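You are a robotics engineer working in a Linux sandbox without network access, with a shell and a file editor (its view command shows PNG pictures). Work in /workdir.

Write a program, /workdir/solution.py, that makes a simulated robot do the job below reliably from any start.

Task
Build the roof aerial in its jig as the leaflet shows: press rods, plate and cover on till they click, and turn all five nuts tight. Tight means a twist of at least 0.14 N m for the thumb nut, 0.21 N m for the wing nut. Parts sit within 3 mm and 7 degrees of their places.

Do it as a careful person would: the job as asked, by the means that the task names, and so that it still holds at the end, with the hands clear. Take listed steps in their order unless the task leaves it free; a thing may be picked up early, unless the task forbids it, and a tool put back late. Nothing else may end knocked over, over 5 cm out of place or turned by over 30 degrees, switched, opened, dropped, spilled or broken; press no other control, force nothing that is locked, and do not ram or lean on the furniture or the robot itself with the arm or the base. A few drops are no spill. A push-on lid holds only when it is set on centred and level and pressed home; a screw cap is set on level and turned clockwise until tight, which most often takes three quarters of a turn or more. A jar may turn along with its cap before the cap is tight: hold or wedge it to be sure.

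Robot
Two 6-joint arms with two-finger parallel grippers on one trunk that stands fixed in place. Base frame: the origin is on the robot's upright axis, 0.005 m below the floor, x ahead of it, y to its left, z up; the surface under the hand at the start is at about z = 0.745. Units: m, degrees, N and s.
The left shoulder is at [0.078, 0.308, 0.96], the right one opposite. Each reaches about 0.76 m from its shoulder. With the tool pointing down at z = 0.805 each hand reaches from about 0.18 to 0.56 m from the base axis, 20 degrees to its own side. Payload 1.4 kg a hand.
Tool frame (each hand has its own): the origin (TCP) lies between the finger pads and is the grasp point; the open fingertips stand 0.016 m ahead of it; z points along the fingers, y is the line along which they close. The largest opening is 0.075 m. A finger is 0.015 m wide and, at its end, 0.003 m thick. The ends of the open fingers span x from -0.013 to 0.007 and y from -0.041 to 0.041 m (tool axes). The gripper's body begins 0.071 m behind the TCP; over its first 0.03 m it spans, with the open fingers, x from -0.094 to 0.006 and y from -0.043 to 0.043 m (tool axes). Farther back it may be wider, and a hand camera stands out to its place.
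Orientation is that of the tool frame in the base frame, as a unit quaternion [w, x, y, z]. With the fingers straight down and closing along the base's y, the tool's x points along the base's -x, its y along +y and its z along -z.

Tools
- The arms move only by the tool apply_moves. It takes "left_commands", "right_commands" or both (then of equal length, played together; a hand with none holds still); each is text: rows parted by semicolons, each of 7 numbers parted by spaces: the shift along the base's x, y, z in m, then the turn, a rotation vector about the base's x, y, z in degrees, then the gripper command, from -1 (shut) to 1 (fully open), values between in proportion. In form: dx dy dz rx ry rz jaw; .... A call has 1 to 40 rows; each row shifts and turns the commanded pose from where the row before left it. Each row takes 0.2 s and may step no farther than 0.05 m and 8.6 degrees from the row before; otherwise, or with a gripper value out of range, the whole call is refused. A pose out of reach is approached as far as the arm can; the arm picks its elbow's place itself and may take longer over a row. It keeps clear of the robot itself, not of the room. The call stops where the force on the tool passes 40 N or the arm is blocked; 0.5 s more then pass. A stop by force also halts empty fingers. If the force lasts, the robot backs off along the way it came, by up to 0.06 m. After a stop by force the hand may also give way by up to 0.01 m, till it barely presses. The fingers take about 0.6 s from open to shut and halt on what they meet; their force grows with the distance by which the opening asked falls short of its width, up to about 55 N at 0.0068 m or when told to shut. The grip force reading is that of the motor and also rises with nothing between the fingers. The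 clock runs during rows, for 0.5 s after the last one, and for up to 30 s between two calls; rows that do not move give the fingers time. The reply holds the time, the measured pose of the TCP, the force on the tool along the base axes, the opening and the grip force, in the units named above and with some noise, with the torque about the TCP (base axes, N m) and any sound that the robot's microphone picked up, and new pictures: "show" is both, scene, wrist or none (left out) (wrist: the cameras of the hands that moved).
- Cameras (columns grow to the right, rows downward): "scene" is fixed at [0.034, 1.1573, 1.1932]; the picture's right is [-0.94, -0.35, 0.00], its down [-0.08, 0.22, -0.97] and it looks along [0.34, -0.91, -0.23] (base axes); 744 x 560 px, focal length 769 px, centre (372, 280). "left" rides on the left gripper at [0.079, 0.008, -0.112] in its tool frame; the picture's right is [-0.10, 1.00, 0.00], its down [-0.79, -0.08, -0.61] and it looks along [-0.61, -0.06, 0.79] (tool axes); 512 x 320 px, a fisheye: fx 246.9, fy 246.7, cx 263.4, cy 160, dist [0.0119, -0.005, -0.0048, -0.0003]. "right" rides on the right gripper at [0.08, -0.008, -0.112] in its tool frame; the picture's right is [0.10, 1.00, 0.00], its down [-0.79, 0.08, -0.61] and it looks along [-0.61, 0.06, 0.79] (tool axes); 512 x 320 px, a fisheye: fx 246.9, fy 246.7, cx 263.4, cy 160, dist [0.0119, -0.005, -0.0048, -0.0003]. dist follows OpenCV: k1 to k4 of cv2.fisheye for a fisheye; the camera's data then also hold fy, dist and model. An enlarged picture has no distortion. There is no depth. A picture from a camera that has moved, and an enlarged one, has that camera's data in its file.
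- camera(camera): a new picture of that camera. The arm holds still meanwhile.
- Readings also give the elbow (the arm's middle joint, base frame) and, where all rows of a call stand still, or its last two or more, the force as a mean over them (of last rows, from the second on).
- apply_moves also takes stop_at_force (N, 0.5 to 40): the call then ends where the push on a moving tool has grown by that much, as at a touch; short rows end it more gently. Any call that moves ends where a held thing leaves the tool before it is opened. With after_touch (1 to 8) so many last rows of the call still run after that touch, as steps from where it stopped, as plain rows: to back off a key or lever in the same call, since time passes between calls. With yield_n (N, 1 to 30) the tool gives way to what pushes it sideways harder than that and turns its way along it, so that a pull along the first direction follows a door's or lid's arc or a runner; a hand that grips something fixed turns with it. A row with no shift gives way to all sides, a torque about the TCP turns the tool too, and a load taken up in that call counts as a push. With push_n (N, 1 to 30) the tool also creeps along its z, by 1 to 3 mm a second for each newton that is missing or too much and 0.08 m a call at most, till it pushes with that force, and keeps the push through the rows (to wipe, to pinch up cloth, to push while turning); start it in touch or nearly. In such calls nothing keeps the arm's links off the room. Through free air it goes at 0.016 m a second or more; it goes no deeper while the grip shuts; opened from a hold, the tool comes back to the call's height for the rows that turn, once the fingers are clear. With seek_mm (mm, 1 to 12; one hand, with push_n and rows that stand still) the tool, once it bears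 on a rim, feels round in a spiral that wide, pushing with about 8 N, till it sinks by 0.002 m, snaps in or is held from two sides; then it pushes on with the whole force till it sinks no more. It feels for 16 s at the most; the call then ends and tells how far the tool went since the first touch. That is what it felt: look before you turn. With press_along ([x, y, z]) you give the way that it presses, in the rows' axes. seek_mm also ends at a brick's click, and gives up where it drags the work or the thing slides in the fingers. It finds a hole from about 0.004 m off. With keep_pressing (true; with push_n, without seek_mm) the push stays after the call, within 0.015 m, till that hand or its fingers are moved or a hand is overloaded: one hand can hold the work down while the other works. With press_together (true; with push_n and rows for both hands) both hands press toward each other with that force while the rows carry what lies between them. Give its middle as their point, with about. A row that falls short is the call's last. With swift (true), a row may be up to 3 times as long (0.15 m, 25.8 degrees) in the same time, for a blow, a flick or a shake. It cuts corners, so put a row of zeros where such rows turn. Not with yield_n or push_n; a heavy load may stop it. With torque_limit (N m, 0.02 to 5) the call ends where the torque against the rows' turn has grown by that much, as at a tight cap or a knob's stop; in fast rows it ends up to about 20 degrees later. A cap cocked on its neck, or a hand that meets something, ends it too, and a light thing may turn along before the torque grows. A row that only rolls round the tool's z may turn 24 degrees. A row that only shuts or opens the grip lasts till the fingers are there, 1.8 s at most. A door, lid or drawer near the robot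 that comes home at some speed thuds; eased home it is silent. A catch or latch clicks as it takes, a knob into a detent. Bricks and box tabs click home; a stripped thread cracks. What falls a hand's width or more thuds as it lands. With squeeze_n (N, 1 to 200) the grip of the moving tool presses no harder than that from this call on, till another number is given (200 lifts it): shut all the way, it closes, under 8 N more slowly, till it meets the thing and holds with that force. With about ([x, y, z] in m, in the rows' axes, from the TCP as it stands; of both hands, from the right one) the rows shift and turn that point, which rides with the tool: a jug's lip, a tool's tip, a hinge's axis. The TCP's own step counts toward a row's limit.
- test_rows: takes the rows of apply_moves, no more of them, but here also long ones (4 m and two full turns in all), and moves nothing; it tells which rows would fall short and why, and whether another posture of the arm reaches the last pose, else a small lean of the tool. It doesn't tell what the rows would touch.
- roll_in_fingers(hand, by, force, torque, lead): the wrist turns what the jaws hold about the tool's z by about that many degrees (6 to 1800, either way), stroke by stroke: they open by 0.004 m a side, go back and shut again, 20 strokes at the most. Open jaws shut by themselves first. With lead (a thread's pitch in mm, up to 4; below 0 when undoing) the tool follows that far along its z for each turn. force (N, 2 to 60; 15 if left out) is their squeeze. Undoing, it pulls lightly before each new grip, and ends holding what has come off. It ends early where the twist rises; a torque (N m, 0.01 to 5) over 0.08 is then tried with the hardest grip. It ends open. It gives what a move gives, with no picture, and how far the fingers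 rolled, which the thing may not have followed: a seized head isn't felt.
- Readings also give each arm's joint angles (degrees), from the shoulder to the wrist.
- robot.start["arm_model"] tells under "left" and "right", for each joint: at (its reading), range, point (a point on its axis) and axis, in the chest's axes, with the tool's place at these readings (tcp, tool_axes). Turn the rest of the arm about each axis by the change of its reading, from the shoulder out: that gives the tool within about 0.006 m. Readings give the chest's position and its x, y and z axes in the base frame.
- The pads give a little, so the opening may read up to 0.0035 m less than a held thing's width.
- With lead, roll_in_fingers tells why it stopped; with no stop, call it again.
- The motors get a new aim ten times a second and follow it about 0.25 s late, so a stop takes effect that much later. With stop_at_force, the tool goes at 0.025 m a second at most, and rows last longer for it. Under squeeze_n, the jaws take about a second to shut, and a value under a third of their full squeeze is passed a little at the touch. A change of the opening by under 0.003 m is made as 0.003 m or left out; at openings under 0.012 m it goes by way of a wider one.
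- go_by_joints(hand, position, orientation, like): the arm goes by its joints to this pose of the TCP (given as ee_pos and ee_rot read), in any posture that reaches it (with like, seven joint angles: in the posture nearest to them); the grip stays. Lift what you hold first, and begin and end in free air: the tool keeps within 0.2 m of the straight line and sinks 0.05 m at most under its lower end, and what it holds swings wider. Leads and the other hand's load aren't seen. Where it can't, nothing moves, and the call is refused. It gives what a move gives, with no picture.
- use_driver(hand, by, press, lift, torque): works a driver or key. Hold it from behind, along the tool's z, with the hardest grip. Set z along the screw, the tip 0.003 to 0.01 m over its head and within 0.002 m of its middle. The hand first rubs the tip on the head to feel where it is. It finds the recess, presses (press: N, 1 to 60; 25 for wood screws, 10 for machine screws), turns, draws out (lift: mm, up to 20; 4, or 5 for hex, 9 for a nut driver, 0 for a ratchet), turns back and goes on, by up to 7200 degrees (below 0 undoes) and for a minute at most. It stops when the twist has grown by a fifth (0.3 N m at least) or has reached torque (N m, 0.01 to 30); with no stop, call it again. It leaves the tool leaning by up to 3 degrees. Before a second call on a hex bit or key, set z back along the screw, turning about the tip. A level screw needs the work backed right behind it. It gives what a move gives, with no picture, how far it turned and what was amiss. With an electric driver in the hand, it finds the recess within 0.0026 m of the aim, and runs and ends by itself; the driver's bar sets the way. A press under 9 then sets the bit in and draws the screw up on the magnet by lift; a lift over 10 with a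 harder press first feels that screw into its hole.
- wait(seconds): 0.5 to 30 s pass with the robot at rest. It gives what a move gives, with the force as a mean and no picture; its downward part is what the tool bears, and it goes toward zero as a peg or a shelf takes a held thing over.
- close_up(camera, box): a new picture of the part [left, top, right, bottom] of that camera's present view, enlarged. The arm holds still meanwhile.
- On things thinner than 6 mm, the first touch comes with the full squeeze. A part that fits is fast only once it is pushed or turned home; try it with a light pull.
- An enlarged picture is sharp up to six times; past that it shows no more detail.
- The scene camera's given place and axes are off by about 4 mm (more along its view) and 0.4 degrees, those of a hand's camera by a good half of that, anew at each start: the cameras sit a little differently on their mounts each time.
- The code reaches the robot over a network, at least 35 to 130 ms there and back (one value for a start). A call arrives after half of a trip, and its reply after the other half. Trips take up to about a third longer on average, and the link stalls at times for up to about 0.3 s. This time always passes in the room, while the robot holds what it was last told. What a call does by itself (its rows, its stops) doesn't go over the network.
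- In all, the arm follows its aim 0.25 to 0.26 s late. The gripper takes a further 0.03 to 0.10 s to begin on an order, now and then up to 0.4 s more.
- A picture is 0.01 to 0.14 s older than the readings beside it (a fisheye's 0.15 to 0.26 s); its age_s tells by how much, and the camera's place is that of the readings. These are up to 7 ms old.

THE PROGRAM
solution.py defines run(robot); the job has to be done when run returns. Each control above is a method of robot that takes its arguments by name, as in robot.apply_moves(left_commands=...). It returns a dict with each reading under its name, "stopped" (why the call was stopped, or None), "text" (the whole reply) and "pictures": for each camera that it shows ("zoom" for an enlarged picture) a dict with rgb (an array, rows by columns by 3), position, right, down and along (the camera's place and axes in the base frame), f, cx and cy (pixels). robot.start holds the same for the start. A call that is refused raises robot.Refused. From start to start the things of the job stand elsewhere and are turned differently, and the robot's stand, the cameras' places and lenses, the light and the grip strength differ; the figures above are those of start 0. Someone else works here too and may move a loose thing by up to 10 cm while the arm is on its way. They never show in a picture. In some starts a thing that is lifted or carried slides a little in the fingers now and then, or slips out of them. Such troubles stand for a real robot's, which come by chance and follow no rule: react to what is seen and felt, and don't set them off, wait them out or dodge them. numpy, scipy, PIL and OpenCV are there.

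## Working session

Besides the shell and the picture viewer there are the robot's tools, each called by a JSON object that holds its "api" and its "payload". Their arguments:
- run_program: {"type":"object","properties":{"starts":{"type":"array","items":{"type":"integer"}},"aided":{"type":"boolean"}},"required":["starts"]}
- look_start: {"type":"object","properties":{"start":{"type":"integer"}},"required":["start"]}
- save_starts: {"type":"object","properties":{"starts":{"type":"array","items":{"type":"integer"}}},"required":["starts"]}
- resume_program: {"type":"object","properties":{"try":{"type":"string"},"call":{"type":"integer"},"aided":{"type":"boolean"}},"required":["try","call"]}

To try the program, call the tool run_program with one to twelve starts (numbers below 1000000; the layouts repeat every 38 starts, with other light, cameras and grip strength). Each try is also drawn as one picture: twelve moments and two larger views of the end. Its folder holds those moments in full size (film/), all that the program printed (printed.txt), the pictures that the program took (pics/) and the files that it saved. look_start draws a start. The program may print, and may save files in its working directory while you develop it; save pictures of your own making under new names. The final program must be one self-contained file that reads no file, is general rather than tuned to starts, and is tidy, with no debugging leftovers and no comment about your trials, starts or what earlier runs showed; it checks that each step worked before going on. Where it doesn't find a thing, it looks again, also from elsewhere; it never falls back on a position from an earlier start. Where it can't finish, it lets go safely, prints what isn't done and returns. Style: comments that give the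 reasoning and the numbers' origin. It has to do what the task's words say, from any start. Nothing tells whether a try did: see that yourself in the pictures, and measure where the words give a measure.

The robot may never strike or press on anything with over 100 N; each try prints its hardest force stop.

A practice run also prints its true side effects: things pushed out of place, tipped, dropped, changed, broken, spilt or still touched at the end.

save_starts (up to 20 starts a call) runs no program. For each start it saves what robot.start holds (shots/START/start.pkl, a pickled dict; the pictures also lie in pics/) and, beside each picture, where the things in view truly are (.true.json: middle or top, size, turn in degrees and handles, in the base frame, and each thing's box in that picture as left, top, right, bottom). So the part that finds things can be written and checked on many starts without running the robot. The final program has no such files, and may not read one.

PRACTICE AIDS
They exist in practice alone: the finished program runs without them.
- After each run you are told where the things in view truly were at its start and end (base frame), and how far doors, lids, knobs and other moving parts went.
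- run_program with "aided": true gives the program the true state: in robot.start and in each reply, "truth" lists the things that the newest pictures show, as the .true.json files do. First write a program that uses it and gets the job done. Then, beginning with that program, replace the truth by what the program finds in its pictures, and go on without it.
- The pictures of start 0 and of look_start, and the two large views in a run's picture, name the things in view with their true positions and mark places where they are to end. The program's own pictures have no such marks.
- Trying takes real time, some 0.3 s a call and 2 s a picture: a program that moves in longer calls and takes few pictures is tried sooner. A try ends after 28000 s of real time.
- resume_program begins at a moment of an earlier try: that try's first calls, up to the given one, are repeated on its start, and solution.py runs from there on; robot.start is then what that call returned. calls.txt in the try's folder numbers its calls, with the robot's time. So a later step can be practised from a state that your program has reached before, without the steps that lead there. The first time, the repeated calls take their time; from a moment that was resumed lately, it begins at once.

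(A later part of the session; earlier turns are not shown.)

{"api": "run_program", "payload": {"starts": [45], "aided": true}}

```text
start 45: the program ran to its end; ended at 60 s after 78 calls; force stops 0; side effects: none; picture: runs/018_start45/film.png
truly, at the start (base frame, m): dipole loop middle [0.518, -0.409, 0.761], turned -83.0 degrees; balun board middle [0.582, 0.185, 0.762], turned 7.0 degrees; reflector grid middle [0.527, -0.488, 0.803], turned 97.0 degrees; nylon washer middle [0.416, -0.233, 0.757], turned -83.0 degrees; mast saddle middle [0.582, -0.274, 0.752], turned -83.0 degrees; mast strap middle [0.644, -0.266, 0.764], turned -83.0 degrees; short director rod middle [0.342, 0.333, 0.758], turned -83.0 degrees; short director rod middle [0.52, 0.278, 0.758], turned -83.0 degrees; medium director rod middle [0.526, 0.391, 0.753], turned -85.0 degrees; medium director rod middle [0.516, 0.316, 0.758], turned -83.0 degrees; medium director rod middle [0.327, 0.395, 0.753], turned 104.0 degrees; long director rod middle [0.347, 0.295, 0.758], turned -83.0 degrees; long director rod middle [0.645, 0.293, 0.753], turned 158.0 degrees; terminal plate middle [0.328, 0.167, 0.762], turned 116.0 degrees; thumb nut middle [0.554, -0.011, 0.753], turned -20.0 degrees; terminal cover middle [0.356, 0.019, 0.76], turned 155.0 degrees
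truly, at the end (base frame, m): dipole loop middle [0.518, -0.409, 0.761], turned -83.0 degrees; balun board middle [0.582, 0.185, 0.762], turned 7.0 degrees; reflector grid middle [0.527, -0.488, 0.803], turned 97.0 degrees; nylon washer middle [0.416, -0.233, 0.757], turned -83.0 degrees; mast saddle middle [0.582, -0.274, 0.752], turned -83.0 degrees; mast strap middle [0.644, -0.266, 0.764], turned -83.0 degrees; short director rod middle [0.342, 0.333, 0.758], turned -83.0 degrees; short director rod middle [0.52, 0.278, 0.758], turned -83.0 degrees; medium director rod middle [0.526, 0.391, 0.753], turned -85.0 degrees; medium director rod middle [0.516, 0.316, 0.758], turned -83.0 degrees; medium director rod middle [0.327, 0.395, 0.753], turned 104.0 degrees; long director rod middle [0.347, 0.295, 0.758], turned -83.0 degrees; long director rod middle [0.645, 0.293, 0.753], turned 158.0 degrees; terminal plate middle [0.328, 0.167, 0.762], turned 116.0 degrees; thumb nut middle [0.554, -0.011, 0.753], turned -20.0 degrees; thumb nut middle [0.505, -0.006, 0.753], turned 55.0 degrees
```

```bash
cd /workdir/runs; sed -n '/reply/,$p' 018_start45/out.txt | cut -d']' -f2- | cut -c1-130
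```

```text
 reply (7, 7, 0) {} 31.1 [-1.63  1.43 -2.07] [-0.0001, -0.0001, 0.96] [0.0, 0.0, 1.0]
    read [-1.9   1.17 -2.08] true [-1.5   0.05 -1.15]
    read [-1.97  1.27 -2.05] true [-1.25 -0.04 -1.53]
    read [-1.97  1.27 -2.05] true [-1.21 -0.02 -1.6 ]
    read [-1.97  1.27 -2.05] true [-1.22 -0.02 -1.59]
    read [-1.97  1.27 -2.05] true [-1.26 -0.04 -1.52]
    read [-1.97  1.27 -2.05] true [-1.26 -0.03 -1.52]
    read [-1.97  1.27 -2.05] true [-1.25 -0.03 -1.53]
    read [-1.97  1.27 -2.05] true [-1.25 -0.03 -1.53]
   wait 33.9 [-0.0001, -0.0001, 0.96] [0.0, 0.0, 1.0]
    read [-1.97  1.27 -2.05] true [-1.25 -0.03 -1.53]
   wait 35.2 [-0.0001, -0.0001, 0.96] [0.0, 0.0, 1.0]
    read [-1.97  1.28 -2.05] true [-1.27 -0.03 -1.51]
   wait 36.5 [-0.0001, -0.0001, 0.96] [0.0, 0.0, 1.0]
    read [-1.97  1.28 -2.05] true [-1.26 -0.04 -1.53]
 reply (7, 7, 0) {} 37.9 [-0.96  0.65 -2.72] [-0.0001, -0.0001, 0.96] [0.0, 0.0, 1.0]
    read [-1.18  0.4  -2.68] true [-0.87 -0.42 -1.96]
    read [-1.19  0.4  -2.68] true [-0.75 -0.62 -2.01]
    read [-1.19  0.4  -2.68] true [-0.78 -0.64 -1.95]
    read [-1.19  0.4  -2.68] true [-0.8  -0.62 -1.92]
    read [-1.19  0.4  -2.68] true [-0.78 -0.59 -1.98]
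    read [-1.19  0.4  -2.68] true [-0.74 -0.63 -2.01]
    read [-1.19  0.4  -2.68] true [-0.8  -0.61 -1.94]
    read [-1.19  0.4  -2.68] true [-0.75 -0.64 -1.99]
   wait 40.6 [-0.0001, -0.0001, 0.96] [0.0, 0.0, 1.0]
    read [-1.19  0.4  -2.68] true [-0.78 -0.6  -1.98]
   wait 42.0 [-0.0001, -0.0001, 0.96] [0.0, 0.0, 1.0]
    read [-1.19  0.41 -2.68] true [-0.81 -0.62 -1.93]
   wait 43.3 [-0.0001, -0.0001, 0.96] [0.0, 0.0, 1.0]
    read [-1.19  0.41 -2.68] true [-0.77 -0.63 -1.98]
 reply (7, 7, 0) {'stop_at_force': 30} 46.6 [-2.13  0.71 -1.7 ] [-0.0001, -0.0001, 0.96] [0.0, 0.0, 1.0]
    read [-1.92  0.95 -1.96] true [-1.2  -0.52 -1.18]
    read [-1.92  0.95 -1.96] true [-1.44 -0.28 -1.6 ]
    read [-1.92  0.95 -1.96] true [-1.4  -0.27 -1.67]
    read [-1.92  0.95 -1.96] true [-1.44 -0.3  -1.59]
    read [-1.92  0.95 -1.96] true [-1.45 -0.29 -1.59]
    read [-1.92  0.95 -1.96] true [-1.41 -0.27 -1.66]
    read [-1.92  0.95 -1.96] true [-1.41 -0.27 -1.67]
    read [-1.92  0.95 -1.96] true [-1.44 -0.27 -1.62]
   wait 49.3 [-0.0001, -0.0001, 0.96] [0.0, 0.0, 1.0]
    read [-1.92  0.95 -1.96] true [-1.4  -0.27 -1.68]
   wait 50.6 [-0.0001, -0.0001, 0.96] [0.0, 0.0, 1.0]
    read [-1.92  0.95 -1.96] true [-1.44 -0.28 -1.61]
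   wait 51.9 [-0.0001, -0.0001, 0.96] [0.0, 0.0, 1.0]
    read [-1.92  0.95 -1.96] true [-1.38 -0.28 -1.69]
 reply (12, 12, 9, 6, 4, 2, 1, 0) {} 54.3 [-0.26  0.57 -1.13] [-0.0001, -0.0001, 0.96] [0.0, 0.0, 1.0]
    read [-0.44  0.95 -1.3 ] true [-0.25 -0.57 -0.69]
    read [-0.45  0.94 -1.31] true [-0.22 -0.56 -0.72]
    read [-0.45  0.94 -1.31] true [-0.22 -0.56 -0.72]
    read [-0.45  0.94 -1.31] true [-0.19 -0.54 -0.78]
    read [-0.45  0.94 -1.31] true [-0.3  -0.55 -0.61]
    read [-0.45  0.94 -1.31] true [-0.24 -0.53 -0.69]
    read [-0.45  0.94 -1.31] true [-0.26 -0.55 -0.67]
    read [-0.45  0.94 -1.31] true [-0.25 -0.54 -0.68]
   wait 57.0 [-0.0001, -0.0001, 0.96] [0.0, 0.0, 1.0]
    read [-0.45  0.94 -1.31] true [-0.25 -0.58 -0.68]
   wait 58.4 [-0.0001, -0.0001, 0.96] [0.0, 0.0, 1.0]
    read [-0.45  0.94 -1.31] true [-0.26 -0.55 -0.68]
   wait 59.7 [-0.0001, -0.0001, 0.96] [0.0, 0.0, 1.0]
    read [-0.44  1.04 -1.31] true [-0.24 -0.54 -0.71]
```

```bash
cd /workdir/dev; ls; wc -l src/*; cat src/10_geom.py src/20_shape.py
```

```text
D.json
D2.json
__pycache__
a.png
build.py
c10.txt
cal1.py
cal2.py
cal3.py
cal4.py
cal5.py
devtools.py
ed.py
jl.py
k1.py
k2.py
lay.py
lay2.py
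lay3.py
leaf.py
lib0.py
m.png
meas.py
meas2.py
mont.py
off.py
pm.py
r1.py
r2.py
r3.py
sfm1.py
sfm2.py
src
t1.py
t2.py
t3.py
t4.py
t5.py
tcol.py
tplan.py
   88 src/10_geom.py
  148 src/20_shape.py
  140 src/25_parts.py
  125 src/30_view.py
   92 src/40_belief.py
  290 src/50_arm.py
  104 src/55_kinds.py
  112 src/60_sight.py
  224 src/65_bench.py
  145 src/70_plan.py
  232 src/75_survey.py
  129 src/80_handle.py
   13 src/85_build.py
 1842 total
import copy
import functools
import itertools
import re
from collections import namedtuple

import cv2
import numpy as np
from scipy.spatial import ConvexHull, KDTree
from scipy.spatial.transform import Rotation

# ----------------------------------------------------------------------------
# Poses: 4 x 4 matrices. Lengths are in mm and angles in degrees throughout;
# only the calls to the robot are in metres.
# ----------------------------------------------------------------------------

X, Y, Z = np.eye(3)
RAD = np.pi / 180
norm = np.linalg.norm


def unit(v):
    return v / (norm(v, axis=-1, keepdims=True) + 1e-12)


def shift(x=0.0, y=0.0, z=0.0):
    T = np.eye(4)
    T[:3, 3] = x, y, z
    return T


def turn(rotvec):
    T = np.eye(4)
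    T[:3, :3] = cv2.Rodrigues(np.asarray(rotvec, float) * RAD)[0]
    return T


def turn_about(point, rotvec):
    return shift(*point) @ turn(rotvec) @ shift(*-np.asarray(point))


def rotvec(T):
    return Rotation.from_matrix(T[:3, :3]).as_rotvec() / RAD


def inv(T):
    out = np.eye(4)
    out[:3, :3] = T[:3, :3].T
    out[:3, 3] = -T[:3, :3].T @ T[:3, 3]
    return out


def nudge(six):
    """The pose for a small shift (first three numbers) and turn (last three)."""
    T = turn(six[3:])
    T[:3, 3] = six[:3]
    return T


def as_six(T):
    return np.r_[T[:3, 3], rotvec(T)]


def carry(T):
    """The 6 x 6 matrix A with T @ nudge(v) = nudge(A @ v) @ T for small v."""
    R = T[:3, :3]
    x, y, z = T[:3, 3] * RAD
    A = np.zeros((6, 6))
    A[:3, :3] = A[3:, 3:] = R
    A[:3, 3:] = np.array([[0, -z, y], [z, 0, -x], [-y, x, 0]]) @ R
    return A


def at(T, points):
    return np.asarray(points) @ T[:3, :3].T + T[:3, 3]


def angle(a, b):
    return np.arccos(np.clip(unit(a) @ unit(b), -1, 1)) / RAD


def bearing(v):
    return np.arctan2(v[1], v[0]) / RAD


def wrap(a, period=360):
    return (a + period / 2) % period - period / 2


# ----------------------------------------------------------------------------
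# Shapes: unions of convex solids, whose edges are looked for in the pictures.
# ----------------------------------------------------------------------------

class Solid:
    """The convex hull of some points.

    bevel is the radius by which its edges are rounded off. weight tells how far
    its edges are trusted in a picture: bare metal mirrors the mat at its rim.
    """

    def __init__(self, points, bevel=0.0, weight=1.0):
        self.points = np.array(points, float)
        self.bevel, self.weight = bevel, weight
        self.hull = ConvexHull(self.points)
        self.planes = np.unique(self.hull.equations.round(5), axis=0)

    def edges(self):
        """Yields (one end, other end, one face's normal, other face's normal)."""
        hull = self.hull
        for i, neighbours in enumerate(hull.neighbors):
            for k, j in enumerate(neighbours):
                n0, n1 = hull.equations[[i, j], :3]
                if i < j and n0 @ n1 < 0.9999:
                    a, b = self.points[np.delete(hull.simplices[i], k)]
                    yield a, b, n0, n1

    def surface(self, spacing):
        """Points strewn over the faces."""
        random = np.random.default_rng(0)
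        faces = self.points[self.hull.simplices]
        areas = norm(np.cross(faces[:, 1] - faces[:, 0], faces[:, 2] - faces[:, 0]), axis=1) / 2
        faces = random.choice(faces, int(areas.sum() / spacing ** 2) + 1, p=areas / areas.sum())
        return np.einsum("nk,nkp->np", random.dirichlet(np.ones(3), len(faces)), faces)


def thinned(points, spacing):
    return points[np.unique((points / spacing).round(), axis=0, return_index=True)[1]]


def box(x, y, z, **look):
    """Each side is given as (from, to), or as a half width about zero."""
    spans = [(-s, s) if np.isscalar(s) else s for s in (x, y, z)]
    return Solid(list(itertools.product(*spans)), **look)


def circle(axis, count):
    u = unit(np.cross(axis, X if abs(axis[0]) < 0.9 else Y))
    a = np.arange(count)[:, None] * 2 * np.pi / count
    return np.cos(a) * u + np.sin(a) * np.cross(axis, u)


def tube(a, b, radius, end_radius=None, **look):
    a, b = np.array(a, float), np.array(b, float)
    rim = circle(unit(b - a), 28 if radius > 8 else 16)
    return Solid(np.r_[a + rim * radius, b + rim * (end_radius or radius)], **look)


def hole(centre, radius, chamfer=0.0, axis=Z, weight=2.0):
    """Edge samples of a hole's mouth, in the row format of Shape.samples."""
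    rows = []
    for out in circle(axis, 20):
        slope = unit(axis - out)
        rims = [(radius + chamfer, 0, axis, slope)]
        if chamfer:
            rims.append((radius, chamfer, slope, slope))
        for r, depth, n0, n1 in rims:
            p = centre + out * r
            rows.append([*(p - axis * depth), *np.cross(axis, out), *n0, *n1,
                         *(p + axis * 0.3), 0, weight * r * np.pi / 10 / len(rims), HOLE])
    return rows


CREASE, ROUND, HOLE = range(3)


class Shape:
    """Solids and holes, with points sampled along their edges.

    A sample's row: point, tangent, the two faces' normals, the point from which
    the line of sight is tested, bevel, weight (mm of trusted edge), kind.
    """

    def __init__(self, solids, holes=(), spacing=1.5):
        self.solids = solids
        faces = max(len(s.planes) for s in solids)
        self.planes = np.array([np.resize(s.planes, (faces, 4)) for s in solids])
        self.boxes = np.array([[s.points.min(0), s.points.max(0)] for s in solids])
        self.corners = np.concatenate([s.points for s in solids])
        self.middle = (self.corners.min(0) + self.corners.max(0)) / 2
        self.radius = norm(self.corners - self.middle, axis=1).max()
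        rows = []
        for solid in solids:
            for a, b, n0, n1 in solid.edges():
                length = norm(b - a)
                count = max(1, round(length / spacing / max(1, length / 30) ** 0.4))
                for t in (np.arange(count) + 0.5) / count:
                    p = a + (b - a) * t
                    rows.append([*p, *(b - a) / length, *n0, *n1, *p, solid.bevel,
                                 solid.weight * min(length / count, spacing * 1.5),
                                 ROUND if n0 @ n1 > 0.9 else CREASE])
        rows = np.array(rows)
        self.cloud = thinned(np.concatenate([rows[:, :3], *(s.surface(spacing) for s in solids)]), 2 * spacing)
        # Where two solids meet flush there is no edge to be seen.
        p, n0, n1 = rows[:, :3], rows[:, 6:9], rows[:, 9:12]
        covered = (self.distance(p + 0.2 * (n0 - n1)) < 0) | (self.distance(p - 0.2 * (n0 - n1)) < 0)
        rows = rows[(~covered | (rows[:, 17] == ROUND)) & (rows[:, 16] > 0)]
        self.samples = np.vstack([rows, *holes])

    def distance(self, points):
        """How far each point is outside (a lower bound); negative inside."""
        heights = self.planes[:, :, :3] @ points.T + self.planes[:, :, 3:]
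        return heights.max(1).min(0)

    def hides(self, points, eye, margin=-0.1, count=None):
        """Which points' lines of sight pass through the (first count) solids, grown by margin."""
        sight = eye - points + 1e-9
        hidden = np.zeros(len(points), bool)
        for planes, (low, high) in zip(self.planes[:count], self.boxes):
            a, b = (low - margin - points) / sight, (high + margin - points) / sight
            near = np.minimum(a, b).max(1).clip(0) < np.maximum(a, b).min(1).clip(None, 1)
            near = np.flatnonzero(near & ~hidden)
            if len(near):
                rate = sight[near] @ planes[:, :3].T + 1e-12
                t = (margin - planes[:, 3] - points[near] @ planes[:, :3].T) / rate
                hidden[near] = (np.where(rate < 0, t, 0).max(1).clip(0)
                                < np.where(rate > 0, t, 1).min(1).clip(None, 1))
        return hidden

    def outline(self, eye):
        """The edge samples seen from eye: points, tangents and weights."""
        s = self.samples
        sight = unit(eye - s[:, :3])
        f0, f1 = (sight * s[:, 6:9]).sum(1), (sight * s[:, 9:12]).sum(1)
        rim = (f0 > 0) != (f1 > 0)
        keep = np.flatnonzero(rim | (f0 > 0) & (s[:, 17] != ROUND))
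        keep = keep[~self.hides(s[keep, 12:15], eye)]
        s, sight, rim = s[keep], sight[keep], rim[keep]
        # A rounded edge shows inside the sharp corner: where the line of sight
        # grazes it on the rim, and along its middle elsewhere.
        both = s[:, 6:9] + s[:, 9:12]
        across = unit(np.cross(s[:, 3:6], sight))
        across *= np.sign((across * both).sum(1, keepdims=True))
        inward = both / (1 + (s[:, 6:9] * s[:, 9:12]).sum(1, keepdims=True))
        points = s[:, :3] + s[:, 15:16] * (np.where(rim[:, None], across, unit(both)) - inward)
        return points, s[:, 3:6], s[:, 16] * np.where(rim | (s[:, 17] == HOLE), 1, 0.6)
```

```bash
cd /workdir/dev; cat src/25_parts.py src/30_view.py src/40_belief.py
```

```text
# ----------------------------------------------------------------------------
# The kit. Sizes are measured from close pictures of the parts. A part's origin
# is the middle of its underside. The world's axes are the jig's: x across the
# boom and away from the robot, y along it to the left, z up from the mat.
# ----------------------------------------------------------------------------

SIDES = (-1, 1)
BOOM_TOP = 46
ROD_HOLES = [279.6 - 38 * k for k in range(7)]
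PLATE_HOLE = -4.1
SHORT_STUD = -142.1
LONG_STUDS = (-194.1, -262.1)
MAT = np.array([175, 468])  # the mat reaches at least this far from the jig's middle
TEAL = np.array([0.48, 0.04])  # its chroma in white light
OFF_MAT = 0.25  # half the way from that to grey

# The leaflet's steps. seat is the part's place, entry how far above that it first
# meets a stud or the boom, and finish what makes it fast.
Step = namedtuple("Step", "kind seat entry finish")


def step(kind, x, y, height, yaw, entry, finish=None):
    return Step(kind, shift(x, y, BOOM_TOP + height) @ turn(Z * yaw), entry, finish)


STEPS = [
    *(step(size + " rod", 0, y, -12, 90, 12, "press")
      for size, y in zip(["short"] * 2 + ["medium"] * 3 + ["long"] * 2, ROD_HOLES)),
    step("plate", 0, PLATE_HOLE, -12, 90, 12, "press"),
    step("dipole", 0, PLATE_HOLE - 23.5, 5, -90, 17),
    step("balun", 0, PLATE_HOLE, 8, 90, 14),
    *(step("thumb nut", x, PLATE_HOLE, 11, 0, 11, "screw") for x in (21, -21)),
    step("cover", 0, PLATE_HOLE, 5, 90, 22, "press"),
    step("reflector", 0, SHORT_STUD + 22.2, -11.5, -90, 19),
    step("washer", 0, SHORT_STUD, 4, 0, 15),
    step("wing nut", 0, SHORT_STUD, 8, 0, 11, "screw"),
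    step("saddle", 0, np.mean(LONG_STUDS), 0, 90, 28),
    step("strap", 0, np.mean(LONG_STUDS), 14, 90, 14),
    *(step("wing nut", 0, y, 17, 0, 11, "screw") for y in LONG_STUDS),
]


def stud(x, y, bottom, top, radius):
    return [tube((x, y, bottom), (x, y, top - 1), radius, weight=0.5),
            tube((x, y, top - 1), (x, y, top), radius, radius - 0.8, weight=0.7)]


def jig_shape():
    top = BOOM_TOP
    solids = [box(9, (-277.7, 288.6), (top - 1, top)), box(9, (-277.7, 288.6), (28, top - 1), weight=0.15),
              box(9, (-57.2, -43.2), (top, top + 5), bevel=0.5),
              *stud(0, SHORT_STUD, top, top + 19, 3)]
    for y in LONG_STUDS:
        solids += stud(0, y, top, top + 28, 3)
    for cap in ((-281.7, -277.7), (288.6, 292.6)):
        solids.append(box(9, cap, (28, top + 0.3), bevel=0.5))
    # The boom has half a millimetre of play in the wooden stops and cradles.
    for stop in ((-293, -282), (293.3, 304.3)):
        solids.append(box(16, stop, (0, 40), bevel=0.3, weight=0.3))
    for y in (222.4, -142.2):
        solids.append(box(9.5, (y - 7, y + 7), (0, 28), weight=0.3))
        solids += [box((9.5 * s, 24 * s), (y - 7, y + 7), (0, 42), bevel=0.3, weight=0.3) for s in SIDES]
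    return Shape(solids, [hole((0, y, top), 3) for y in ROD_HOLES + [PLATE_HOLE]], spacing=2)


def rod_shape(half):
    solids = [box(8, 13.8, (12, 26), bevel=1), tube((0, 0, 6), (0, 0, 12), 2.5, weight=0.3),
              tube((0, 8 - half, 19.5), (0, half - 8, 19.5), 4, weight=0.15)]
    for s in SIDES:
        solids += [box(8, (9.3 * s, 13.8 * s), (0, 12), bevel=0.5),
                   tube((0, (half - 7.7) * s, 19.5), (0, half * s, 19.5), 4.2, bevel=0.5)]
    return Shape(solids)


def plate_shape():
    solids = [box(25, 46, (12, 17), bevel=0.7)]
    for s in SIDES:
        solids += [box((18.8 * s, 21.2 * s), 42, (17, 22.4), bevel=0.7, weight=0.4),
                   box(20, (9.3 * s, 13.8 * s), (0, 12), weight=0),
                   *stud(0, 21 * s, 17, 34, 2.5)]
    return Shape(solids)


def dipole_shape():
    solids = [tube((23, -103, 6.5), (23, 103, 6.5), 3.5, weight=0.2)]
    for s in SIDES:
        bend = [(23.2 * np.cos(a), (103 + 23.2 * np.sin(a)) * s, 6.5) for a in np.linspace(0, np.pi, 7)]
        path = bend + [(-23.5, 38 * s, 6.5)]
        solids += [tube(a, b, 3.5, weight=0.2) for a, b in zip(path, path[1:])]
        solids.append(box((-31.7, -15.3), (12 * s, 40 * s), (0, 3)))
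    return Shape(solids, [hole((-23.5, 21 * s, 3), 3) for s in SIDES])


def balun_shape():
    return Shape([box(12, 31, (0, 3)), box(8, 5.7, (3, 14), bevel=2, weight=0.3)],
                 [hole((0, 21 * s, 3), 3) for s in SIDES])


def thumb_nut_shape():
    return Shape([tube((0, 0, 7), (0, 0, 16), 11.2, bevel=0.7), tube((0, 0, 0), (0, 0, 7), 7.4)],
                 [hole((0, 0, 16), 2.5)], spacing=1)


def cover_shape():
    return Shape([box(25, 46, (0, 30), bevel=0.7)])


def reflector_shape():
    solids = [box((-34.3, 35.8), 13.9, (11.5, 15.3)), box((-28.3, -16.3), 8.5, (15.3, 111.5), bevel=0.7)]
    solids += [box((-34.3, -4.1), (9.3 * s, 13.9 * s), (0, 11.5), weight=0.3) for s in SIDES]
    solids += [tube((-22.4, -135, z), (-22.4, 135, z), 2.5, weight=0.3) for z in (36.4, 70.5, 104.6)]
    return Shape(solids, [hole((22.2, 0, 15.3), 3.6)])


def washer_shape():
    return Shape([tube((0, 0, 0), (0, 0, 4), 11.6)], [hole((0, 0, 4), 3.3)], spacing=1)


def wing_nut_shape():
    wing = [(5, 0.7), (16.3, 9.3), (16.3, 19), (11, 19), (5, 8.3)]
    solids = [Solid([(x * s, y, z) for x, z in wing for y in (-1.5, 1.5)]) for s in SIDES]
    return Shape(solids + [tube((0, 0, 0), (0, 0, 9.3), 6.7)],
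                 [hole((0, 0, 9.3), 3.1, weight=1), hole((0, 0, 0), 3.1, axis=-Z, weight=1)], spacing=1)


def mirrored_profile(points):
    return [Solid([(x * s, y, z) for x, z in points for y in (-12, 12)]) for s in SIDES]


def saddle_shape():
    return Shape(mirrored_profile([(0, 0), (0, 3.5), (14, 13.7), (46, 13.7), (46, 0)]),
                 [hole((34 * s, 0, 13.7), 3.5) for s in SIDES])


def strap_shape():
    return Shape(mirrored_profile([(0, 14.5), (0, 17.5), (15.2, 3), (15.2, 0)])
                 + mirrored_profile([(15.2, 0), (15.2, 3), (46, 3), (46, 0)]),
                 [hole((34 * s, 0, 3), 3.5) for s in SIDES])



# ----------------------------------------------------------------------------
# Pictures
# ----------------------------------------------------------------------------

class Lens:
    """Between points in a camera's axes and pixels (their centres at whole numbers)."""

    def __init__(self, picture):
        self.f = np.array([picture["f"], picture.get("fy", picture["f"])])
        self.centre = np.array([picture["cx"], picture["cy"]]) - 0.5
        self.size = np.array(picture["rgb"].shape[1::-1])
        self.fisheye = np.r_[picture["dist"][::-1], 1] if picture.get("model") == "fisheye" else None

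    def pixels(self, points):
        if self.fisheye is None:
            return points[..., :2] / points[..., 2:].clip(1e-3) * self.f + self.centre
        theta = np.arctan2(norm(points[..., :2], axis=-1, keepdims=True), points[..., 2:])
        return unit(points[..., :2]) * theta * np.polyval(self.fisheye, theta ** 2) * self.f + self.centre

    def rays(self, pixels):
        flat = (pixels - self.centre) / self.f
        if self.fisheye is None:
            return unit(np.concatenate([flat, np.ones_like(flat[..., :1])], -1))
        theta = bent = norm(flat, axis=-1, keepdims=True)
        for _ in range(4):
            theta = bent / np.polyval(self.fisheye, theta ** 2)
        return np.concatenate([unit(flat) * np.sin(theta), np.cos(theta)], -1)

    def shows(self, points, border=3):
        uv = self.pixels(points)
        # The fisheye's picture ends in a black rim about 60 degrees off its axis.
        ahead = unit(points)[..., 2] > np.cos(57 * RAD)
        return ahead & (uv > border).all(-1) & (uv < self.size - 1 - border).all(-1)


def sample(image, uv):
    """The image's values at pixel positions (a two-dimensional array of them)."""
    return cv2.remap(image, uv.astype(np.float32), None, cv2.INTER_LINEAR,
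                     borderMode=cv2.BORDER_REPLICATE)


class Picture(Lens):
    """A picture with its colour gradients."""

    DIRECTIONS = 12

    def __init__(self, picture):
        super().__init__(picture)
        self.rgb = np.asarray(picture["rgb"], np.float32)
        # On a log scale an edge is as strong in the shade as in the light.
        self.log = np.log(self.rgb + 25)
        self.dx, self.dy, self.grain = self.gradients(cv2.GaussianBlur(self.log, (0, 0), 0.9))
        self.edge_maps = {}
        # Green over red and blue over green, as logs: a colour cast only shifts them.
        self.chroma = np.diff(np.log(cv2.GaussianBlur(self.rgb, (0, 0), 1) + 6))

    @staticmethod
    def gradients(image):
        dx = cv2.Scharr(image, -1, 1, 0, scale=1 / 32)
        dy = cv2.Scharr(image, -1, 0, 1, scale=1 / 32)
        return dx, dy, max(float(np.median(norm(dx[::3, ::3], axis=2))), 0.004)

    @staticmethod
    def edginess(across, along, grain):
        """From 0 to 1: how clearly squared gradients show an edge of one direction."""
        return across / (across + (5 * grain) ** 2) * (across / (across + along + 1e-12)) ** 3

    def edges_near(self, uv, normals, reach):
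        """The clearest edges across each sample: their offsets (px) and clearness."""
        steps = np.arange(-reach, reach + 1)
        tangents = normals[:, ::-1] * [-1, 1]
        line = uv[:, None] + steps[:, None] * normals[:, None]
        dx, dy = (sum(sample(g, line + k * tangents[:, None]) for k in (-1.5, 0, 1.5)) / 3
                  for g in (self.dx, self.dy))
        nx, ny = normals.T[:, :, None, None]
        across, along = ((dx * nx + dy * ny) ** 2).sum(2), ((dy * nx - dx * ny) ** 2).sum(2)
        size = np.sqrt(across)
        before, here, after = size[:, :-2], size[:, 1:-1], size[:, 2:]
        clear = self.edginess(across, along, self.grain)[:, 1:-1] * ((here >= before) & (here > after))
        offsets = steps[1:-1] + (0.5 * (after - before) / (2 * here - before - after).clip(1e-9)).clip(-1, 1)
        best = np.argsort(-clear, 1)[:, :6]
        return np.take_along_axis(offsets, best, 1), np.take_along_axis(clear, best, 1)

    def edge_map(self, step):
        """Per direction, how near an edge each block of step x step pixels is."""
        if step not in self.edge_maps:
            fine = max(1, step // 2)
            small = cv2.resize(self.log, None, fx=1 / fine, fy=1 / fine, interpolation=cv2.INTER_AREA)
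            dx, dy, grain = self.gradients(cv2.GaussianBlur(small, (0, 0), 0.7))
            xx, xy, yy = (dx * dx).sum(2), (dx * dy).sum(2), (dy * dy).sum(2)
            maps = []
            for a in np.arange(self.DIRECTIONS) * np.pi / self.DIRECTIONS:
                c, s = float(np.cos(a)), float(np.sin(a))
                across = c * c * xx + 2 * c * s * xy + s * s * yy
                m = cv2.dilate(self.edginess(across, xx + yy - across, 1.5 * grain), np.ones((3, 3)))
                m = cv2.resize(m, None, fx=fine / step, fy=fine / step, interpolation=cv2.INTER_AREA)
                # Taking off part of the local mean keeps clutter from matching everything.
                maps.append(m - 0.5 * cv2.blur(m, (11, 11)))
            self.edge_maps[step] = np.array(maps)
        return self.edge_maps[step]

    def shift_scores(self, uv, normals, weights, step, reach):
        """How well the samples meet edges when shifted by up to reach blocks."""
        maps = np.pad(self.edge_map(step), ((0, 0), (2 * reach + 2,) * 2, (2 * reach + 2,) * 2))
        windows = np.lib.stride_tricks.sliding_window_view(maps, (2 * reach + 1,) * 2, (1, 2))
        direction = np.round(np.arctan2(normals[:, 1], normals[:, 0]) / np.pi * self.DIRECTIONS)
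        cell = (np.floor((uv + 0.5) / step) + reach + 2).astype(int)
        cell = cell.clip(0, np.array(windows.shape[2:0:-1]) - 1)
        picked = windows[direction.astype(int) % self.DIRECTIONS, cell[:, 1], cell[:, 0]]
        return np.tensordot(weights.astype(np.float32), picked, 1)

    def trace(self, T, points, tangents):
        """Edge samples of a shape at pose T (camera axes), as the picture shows them.

        Returns their pixels, their normals, and by how many pixels each moves along
        its normal when the shape is nudged in its own axes.
        """
        seen = at(T, points)
        uv = self.pixels(seen)
        slope = np.stack([self.pixels(seen + 0.01 * axis) - uv for axis in T[:3, :3].T], 1) * 100
        normals = unit(np.einsum("nk,nkp->np", tangents, slope))[:, ::-1] * [-1, 1]
        by_shift = np.einsum("np,nkp->nk", normals, slope)
        return uv, normals, np.c_[by_shift, np.cross(points, by_shift) * RAD]

# ----------------------------------------------------------------------------
# One Kalman filter holds all that is known only roughly: where the jig and the
# parts are, and by how much each arm and its camera differ from their readings.
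# ----------------------------------------------------------------------------

class Estimate:
    """A pose T, and how it is nudged when the filter's unknowns change (J)."""

    __array_ufunc__ = None

    def __init__(self, T, J):
        self.T, self.J = T, J

    def __matmul__(self, other):
        if isinstance(other, Estimate):
            return Estimate(self.T @ other.T, carry(inv(other.T)) @ self.J + other.J)
        return Estimate(self.T @ other, carry(inv(other)) @ self.J)

    def __rmatmul__(self, other):
        return Estimate(other @ self.T, self.J)

    def inverse(self):
        return Estimate(inv(self.T), -carry(self.T) @ self.J)


class Unknown:
    """A pose or six numbers, with their rows in the filter."""

    def __init__(self, belief, value, spread):
        self.belief = belief
        self.rows = slice(6 * len(belief.unknowns), 6 * len(belief.unknowns) + 6)
        self.J = np.eye(len(belief.P))[self.rows]
        belief.unknowns.append(self)
        self.reset(value, spread)

    def estimate(self):
        return Estimate(self.value, self.J)

    def reset(self, value, spread):
        """Starts afresh from a value, or from an Estimate with all its ties."""
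        P = self.belief.P
        self.value, J = (value.T, value.J) if isinstance(value, Estimate) else (value, 0 * self.J)
        P[self.rows] = J @ P
        P[:, self.rows] = P @ J.T
        self.loosen(spread)

    def loosen(self, spread):
        self.belief.P[self.rows, self.rows] += covariance(spread)

    def fade(self, keep, spread):
        """Lets a small pose forget its past, at a steady overall spread."""
        self.reset(Estimate(nudge(keep * as_six(self.value)), keep * self.J),
                   covariance(spread) * (1 - keep ** 2))


def covariance(spread, axes=None):
    """From six standard deviations, given in the axes of a pose if need be."""
    C = np.diag(np.square(spread, dtype=float)) if np.ndim(spread) == 1 else spread
    return C if axes is None else carry(axes) @ C @ carry(axes).T


def about(mm, degrees):
    return np.repeat([mm, degrees], 3)


class Belief:
    def __init__(self, size):
        self.P = np.zeros((6 * size, 6 * size))
        self.unknowns = []

    def spread(self, estimate):
        return estimate.J @ self.P @ estimate.J.T

    def surprise(self, estimate, measured, noise):
        """By how many standard deviations a measured pose differs."""
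        miss = as_six(inv(estimate.T) @ measured)
        return np.sqrt(miss @ np.linalg.solve(self.spread(estimate) + noise, miss))

    def update(self, predict, measured, noise):
        """Takes in a measured pose; in rounds, as the first errors are some degrees."""
        total = np.zeros(len(self.P))
        for _ in range(3):
            estimate = predict()
            gain = self.P @ estimate.J.T @ np.linalg.inv(self.spread(estimate) + noise)
            step = gain @ (as_six(inv(estimate.T) @ measured) + estimate.J @ total) - total
            total += step
            for u in self.unknowns:
                u.value = u.value @ nudge(step[u.rows]) if u.value.ndim == 2 else u.value + step[u.rows]
        self.P -= gain @ (estimate.J @ self.P)
        self.P[:] = (self.P + self.P.T) / 2
```

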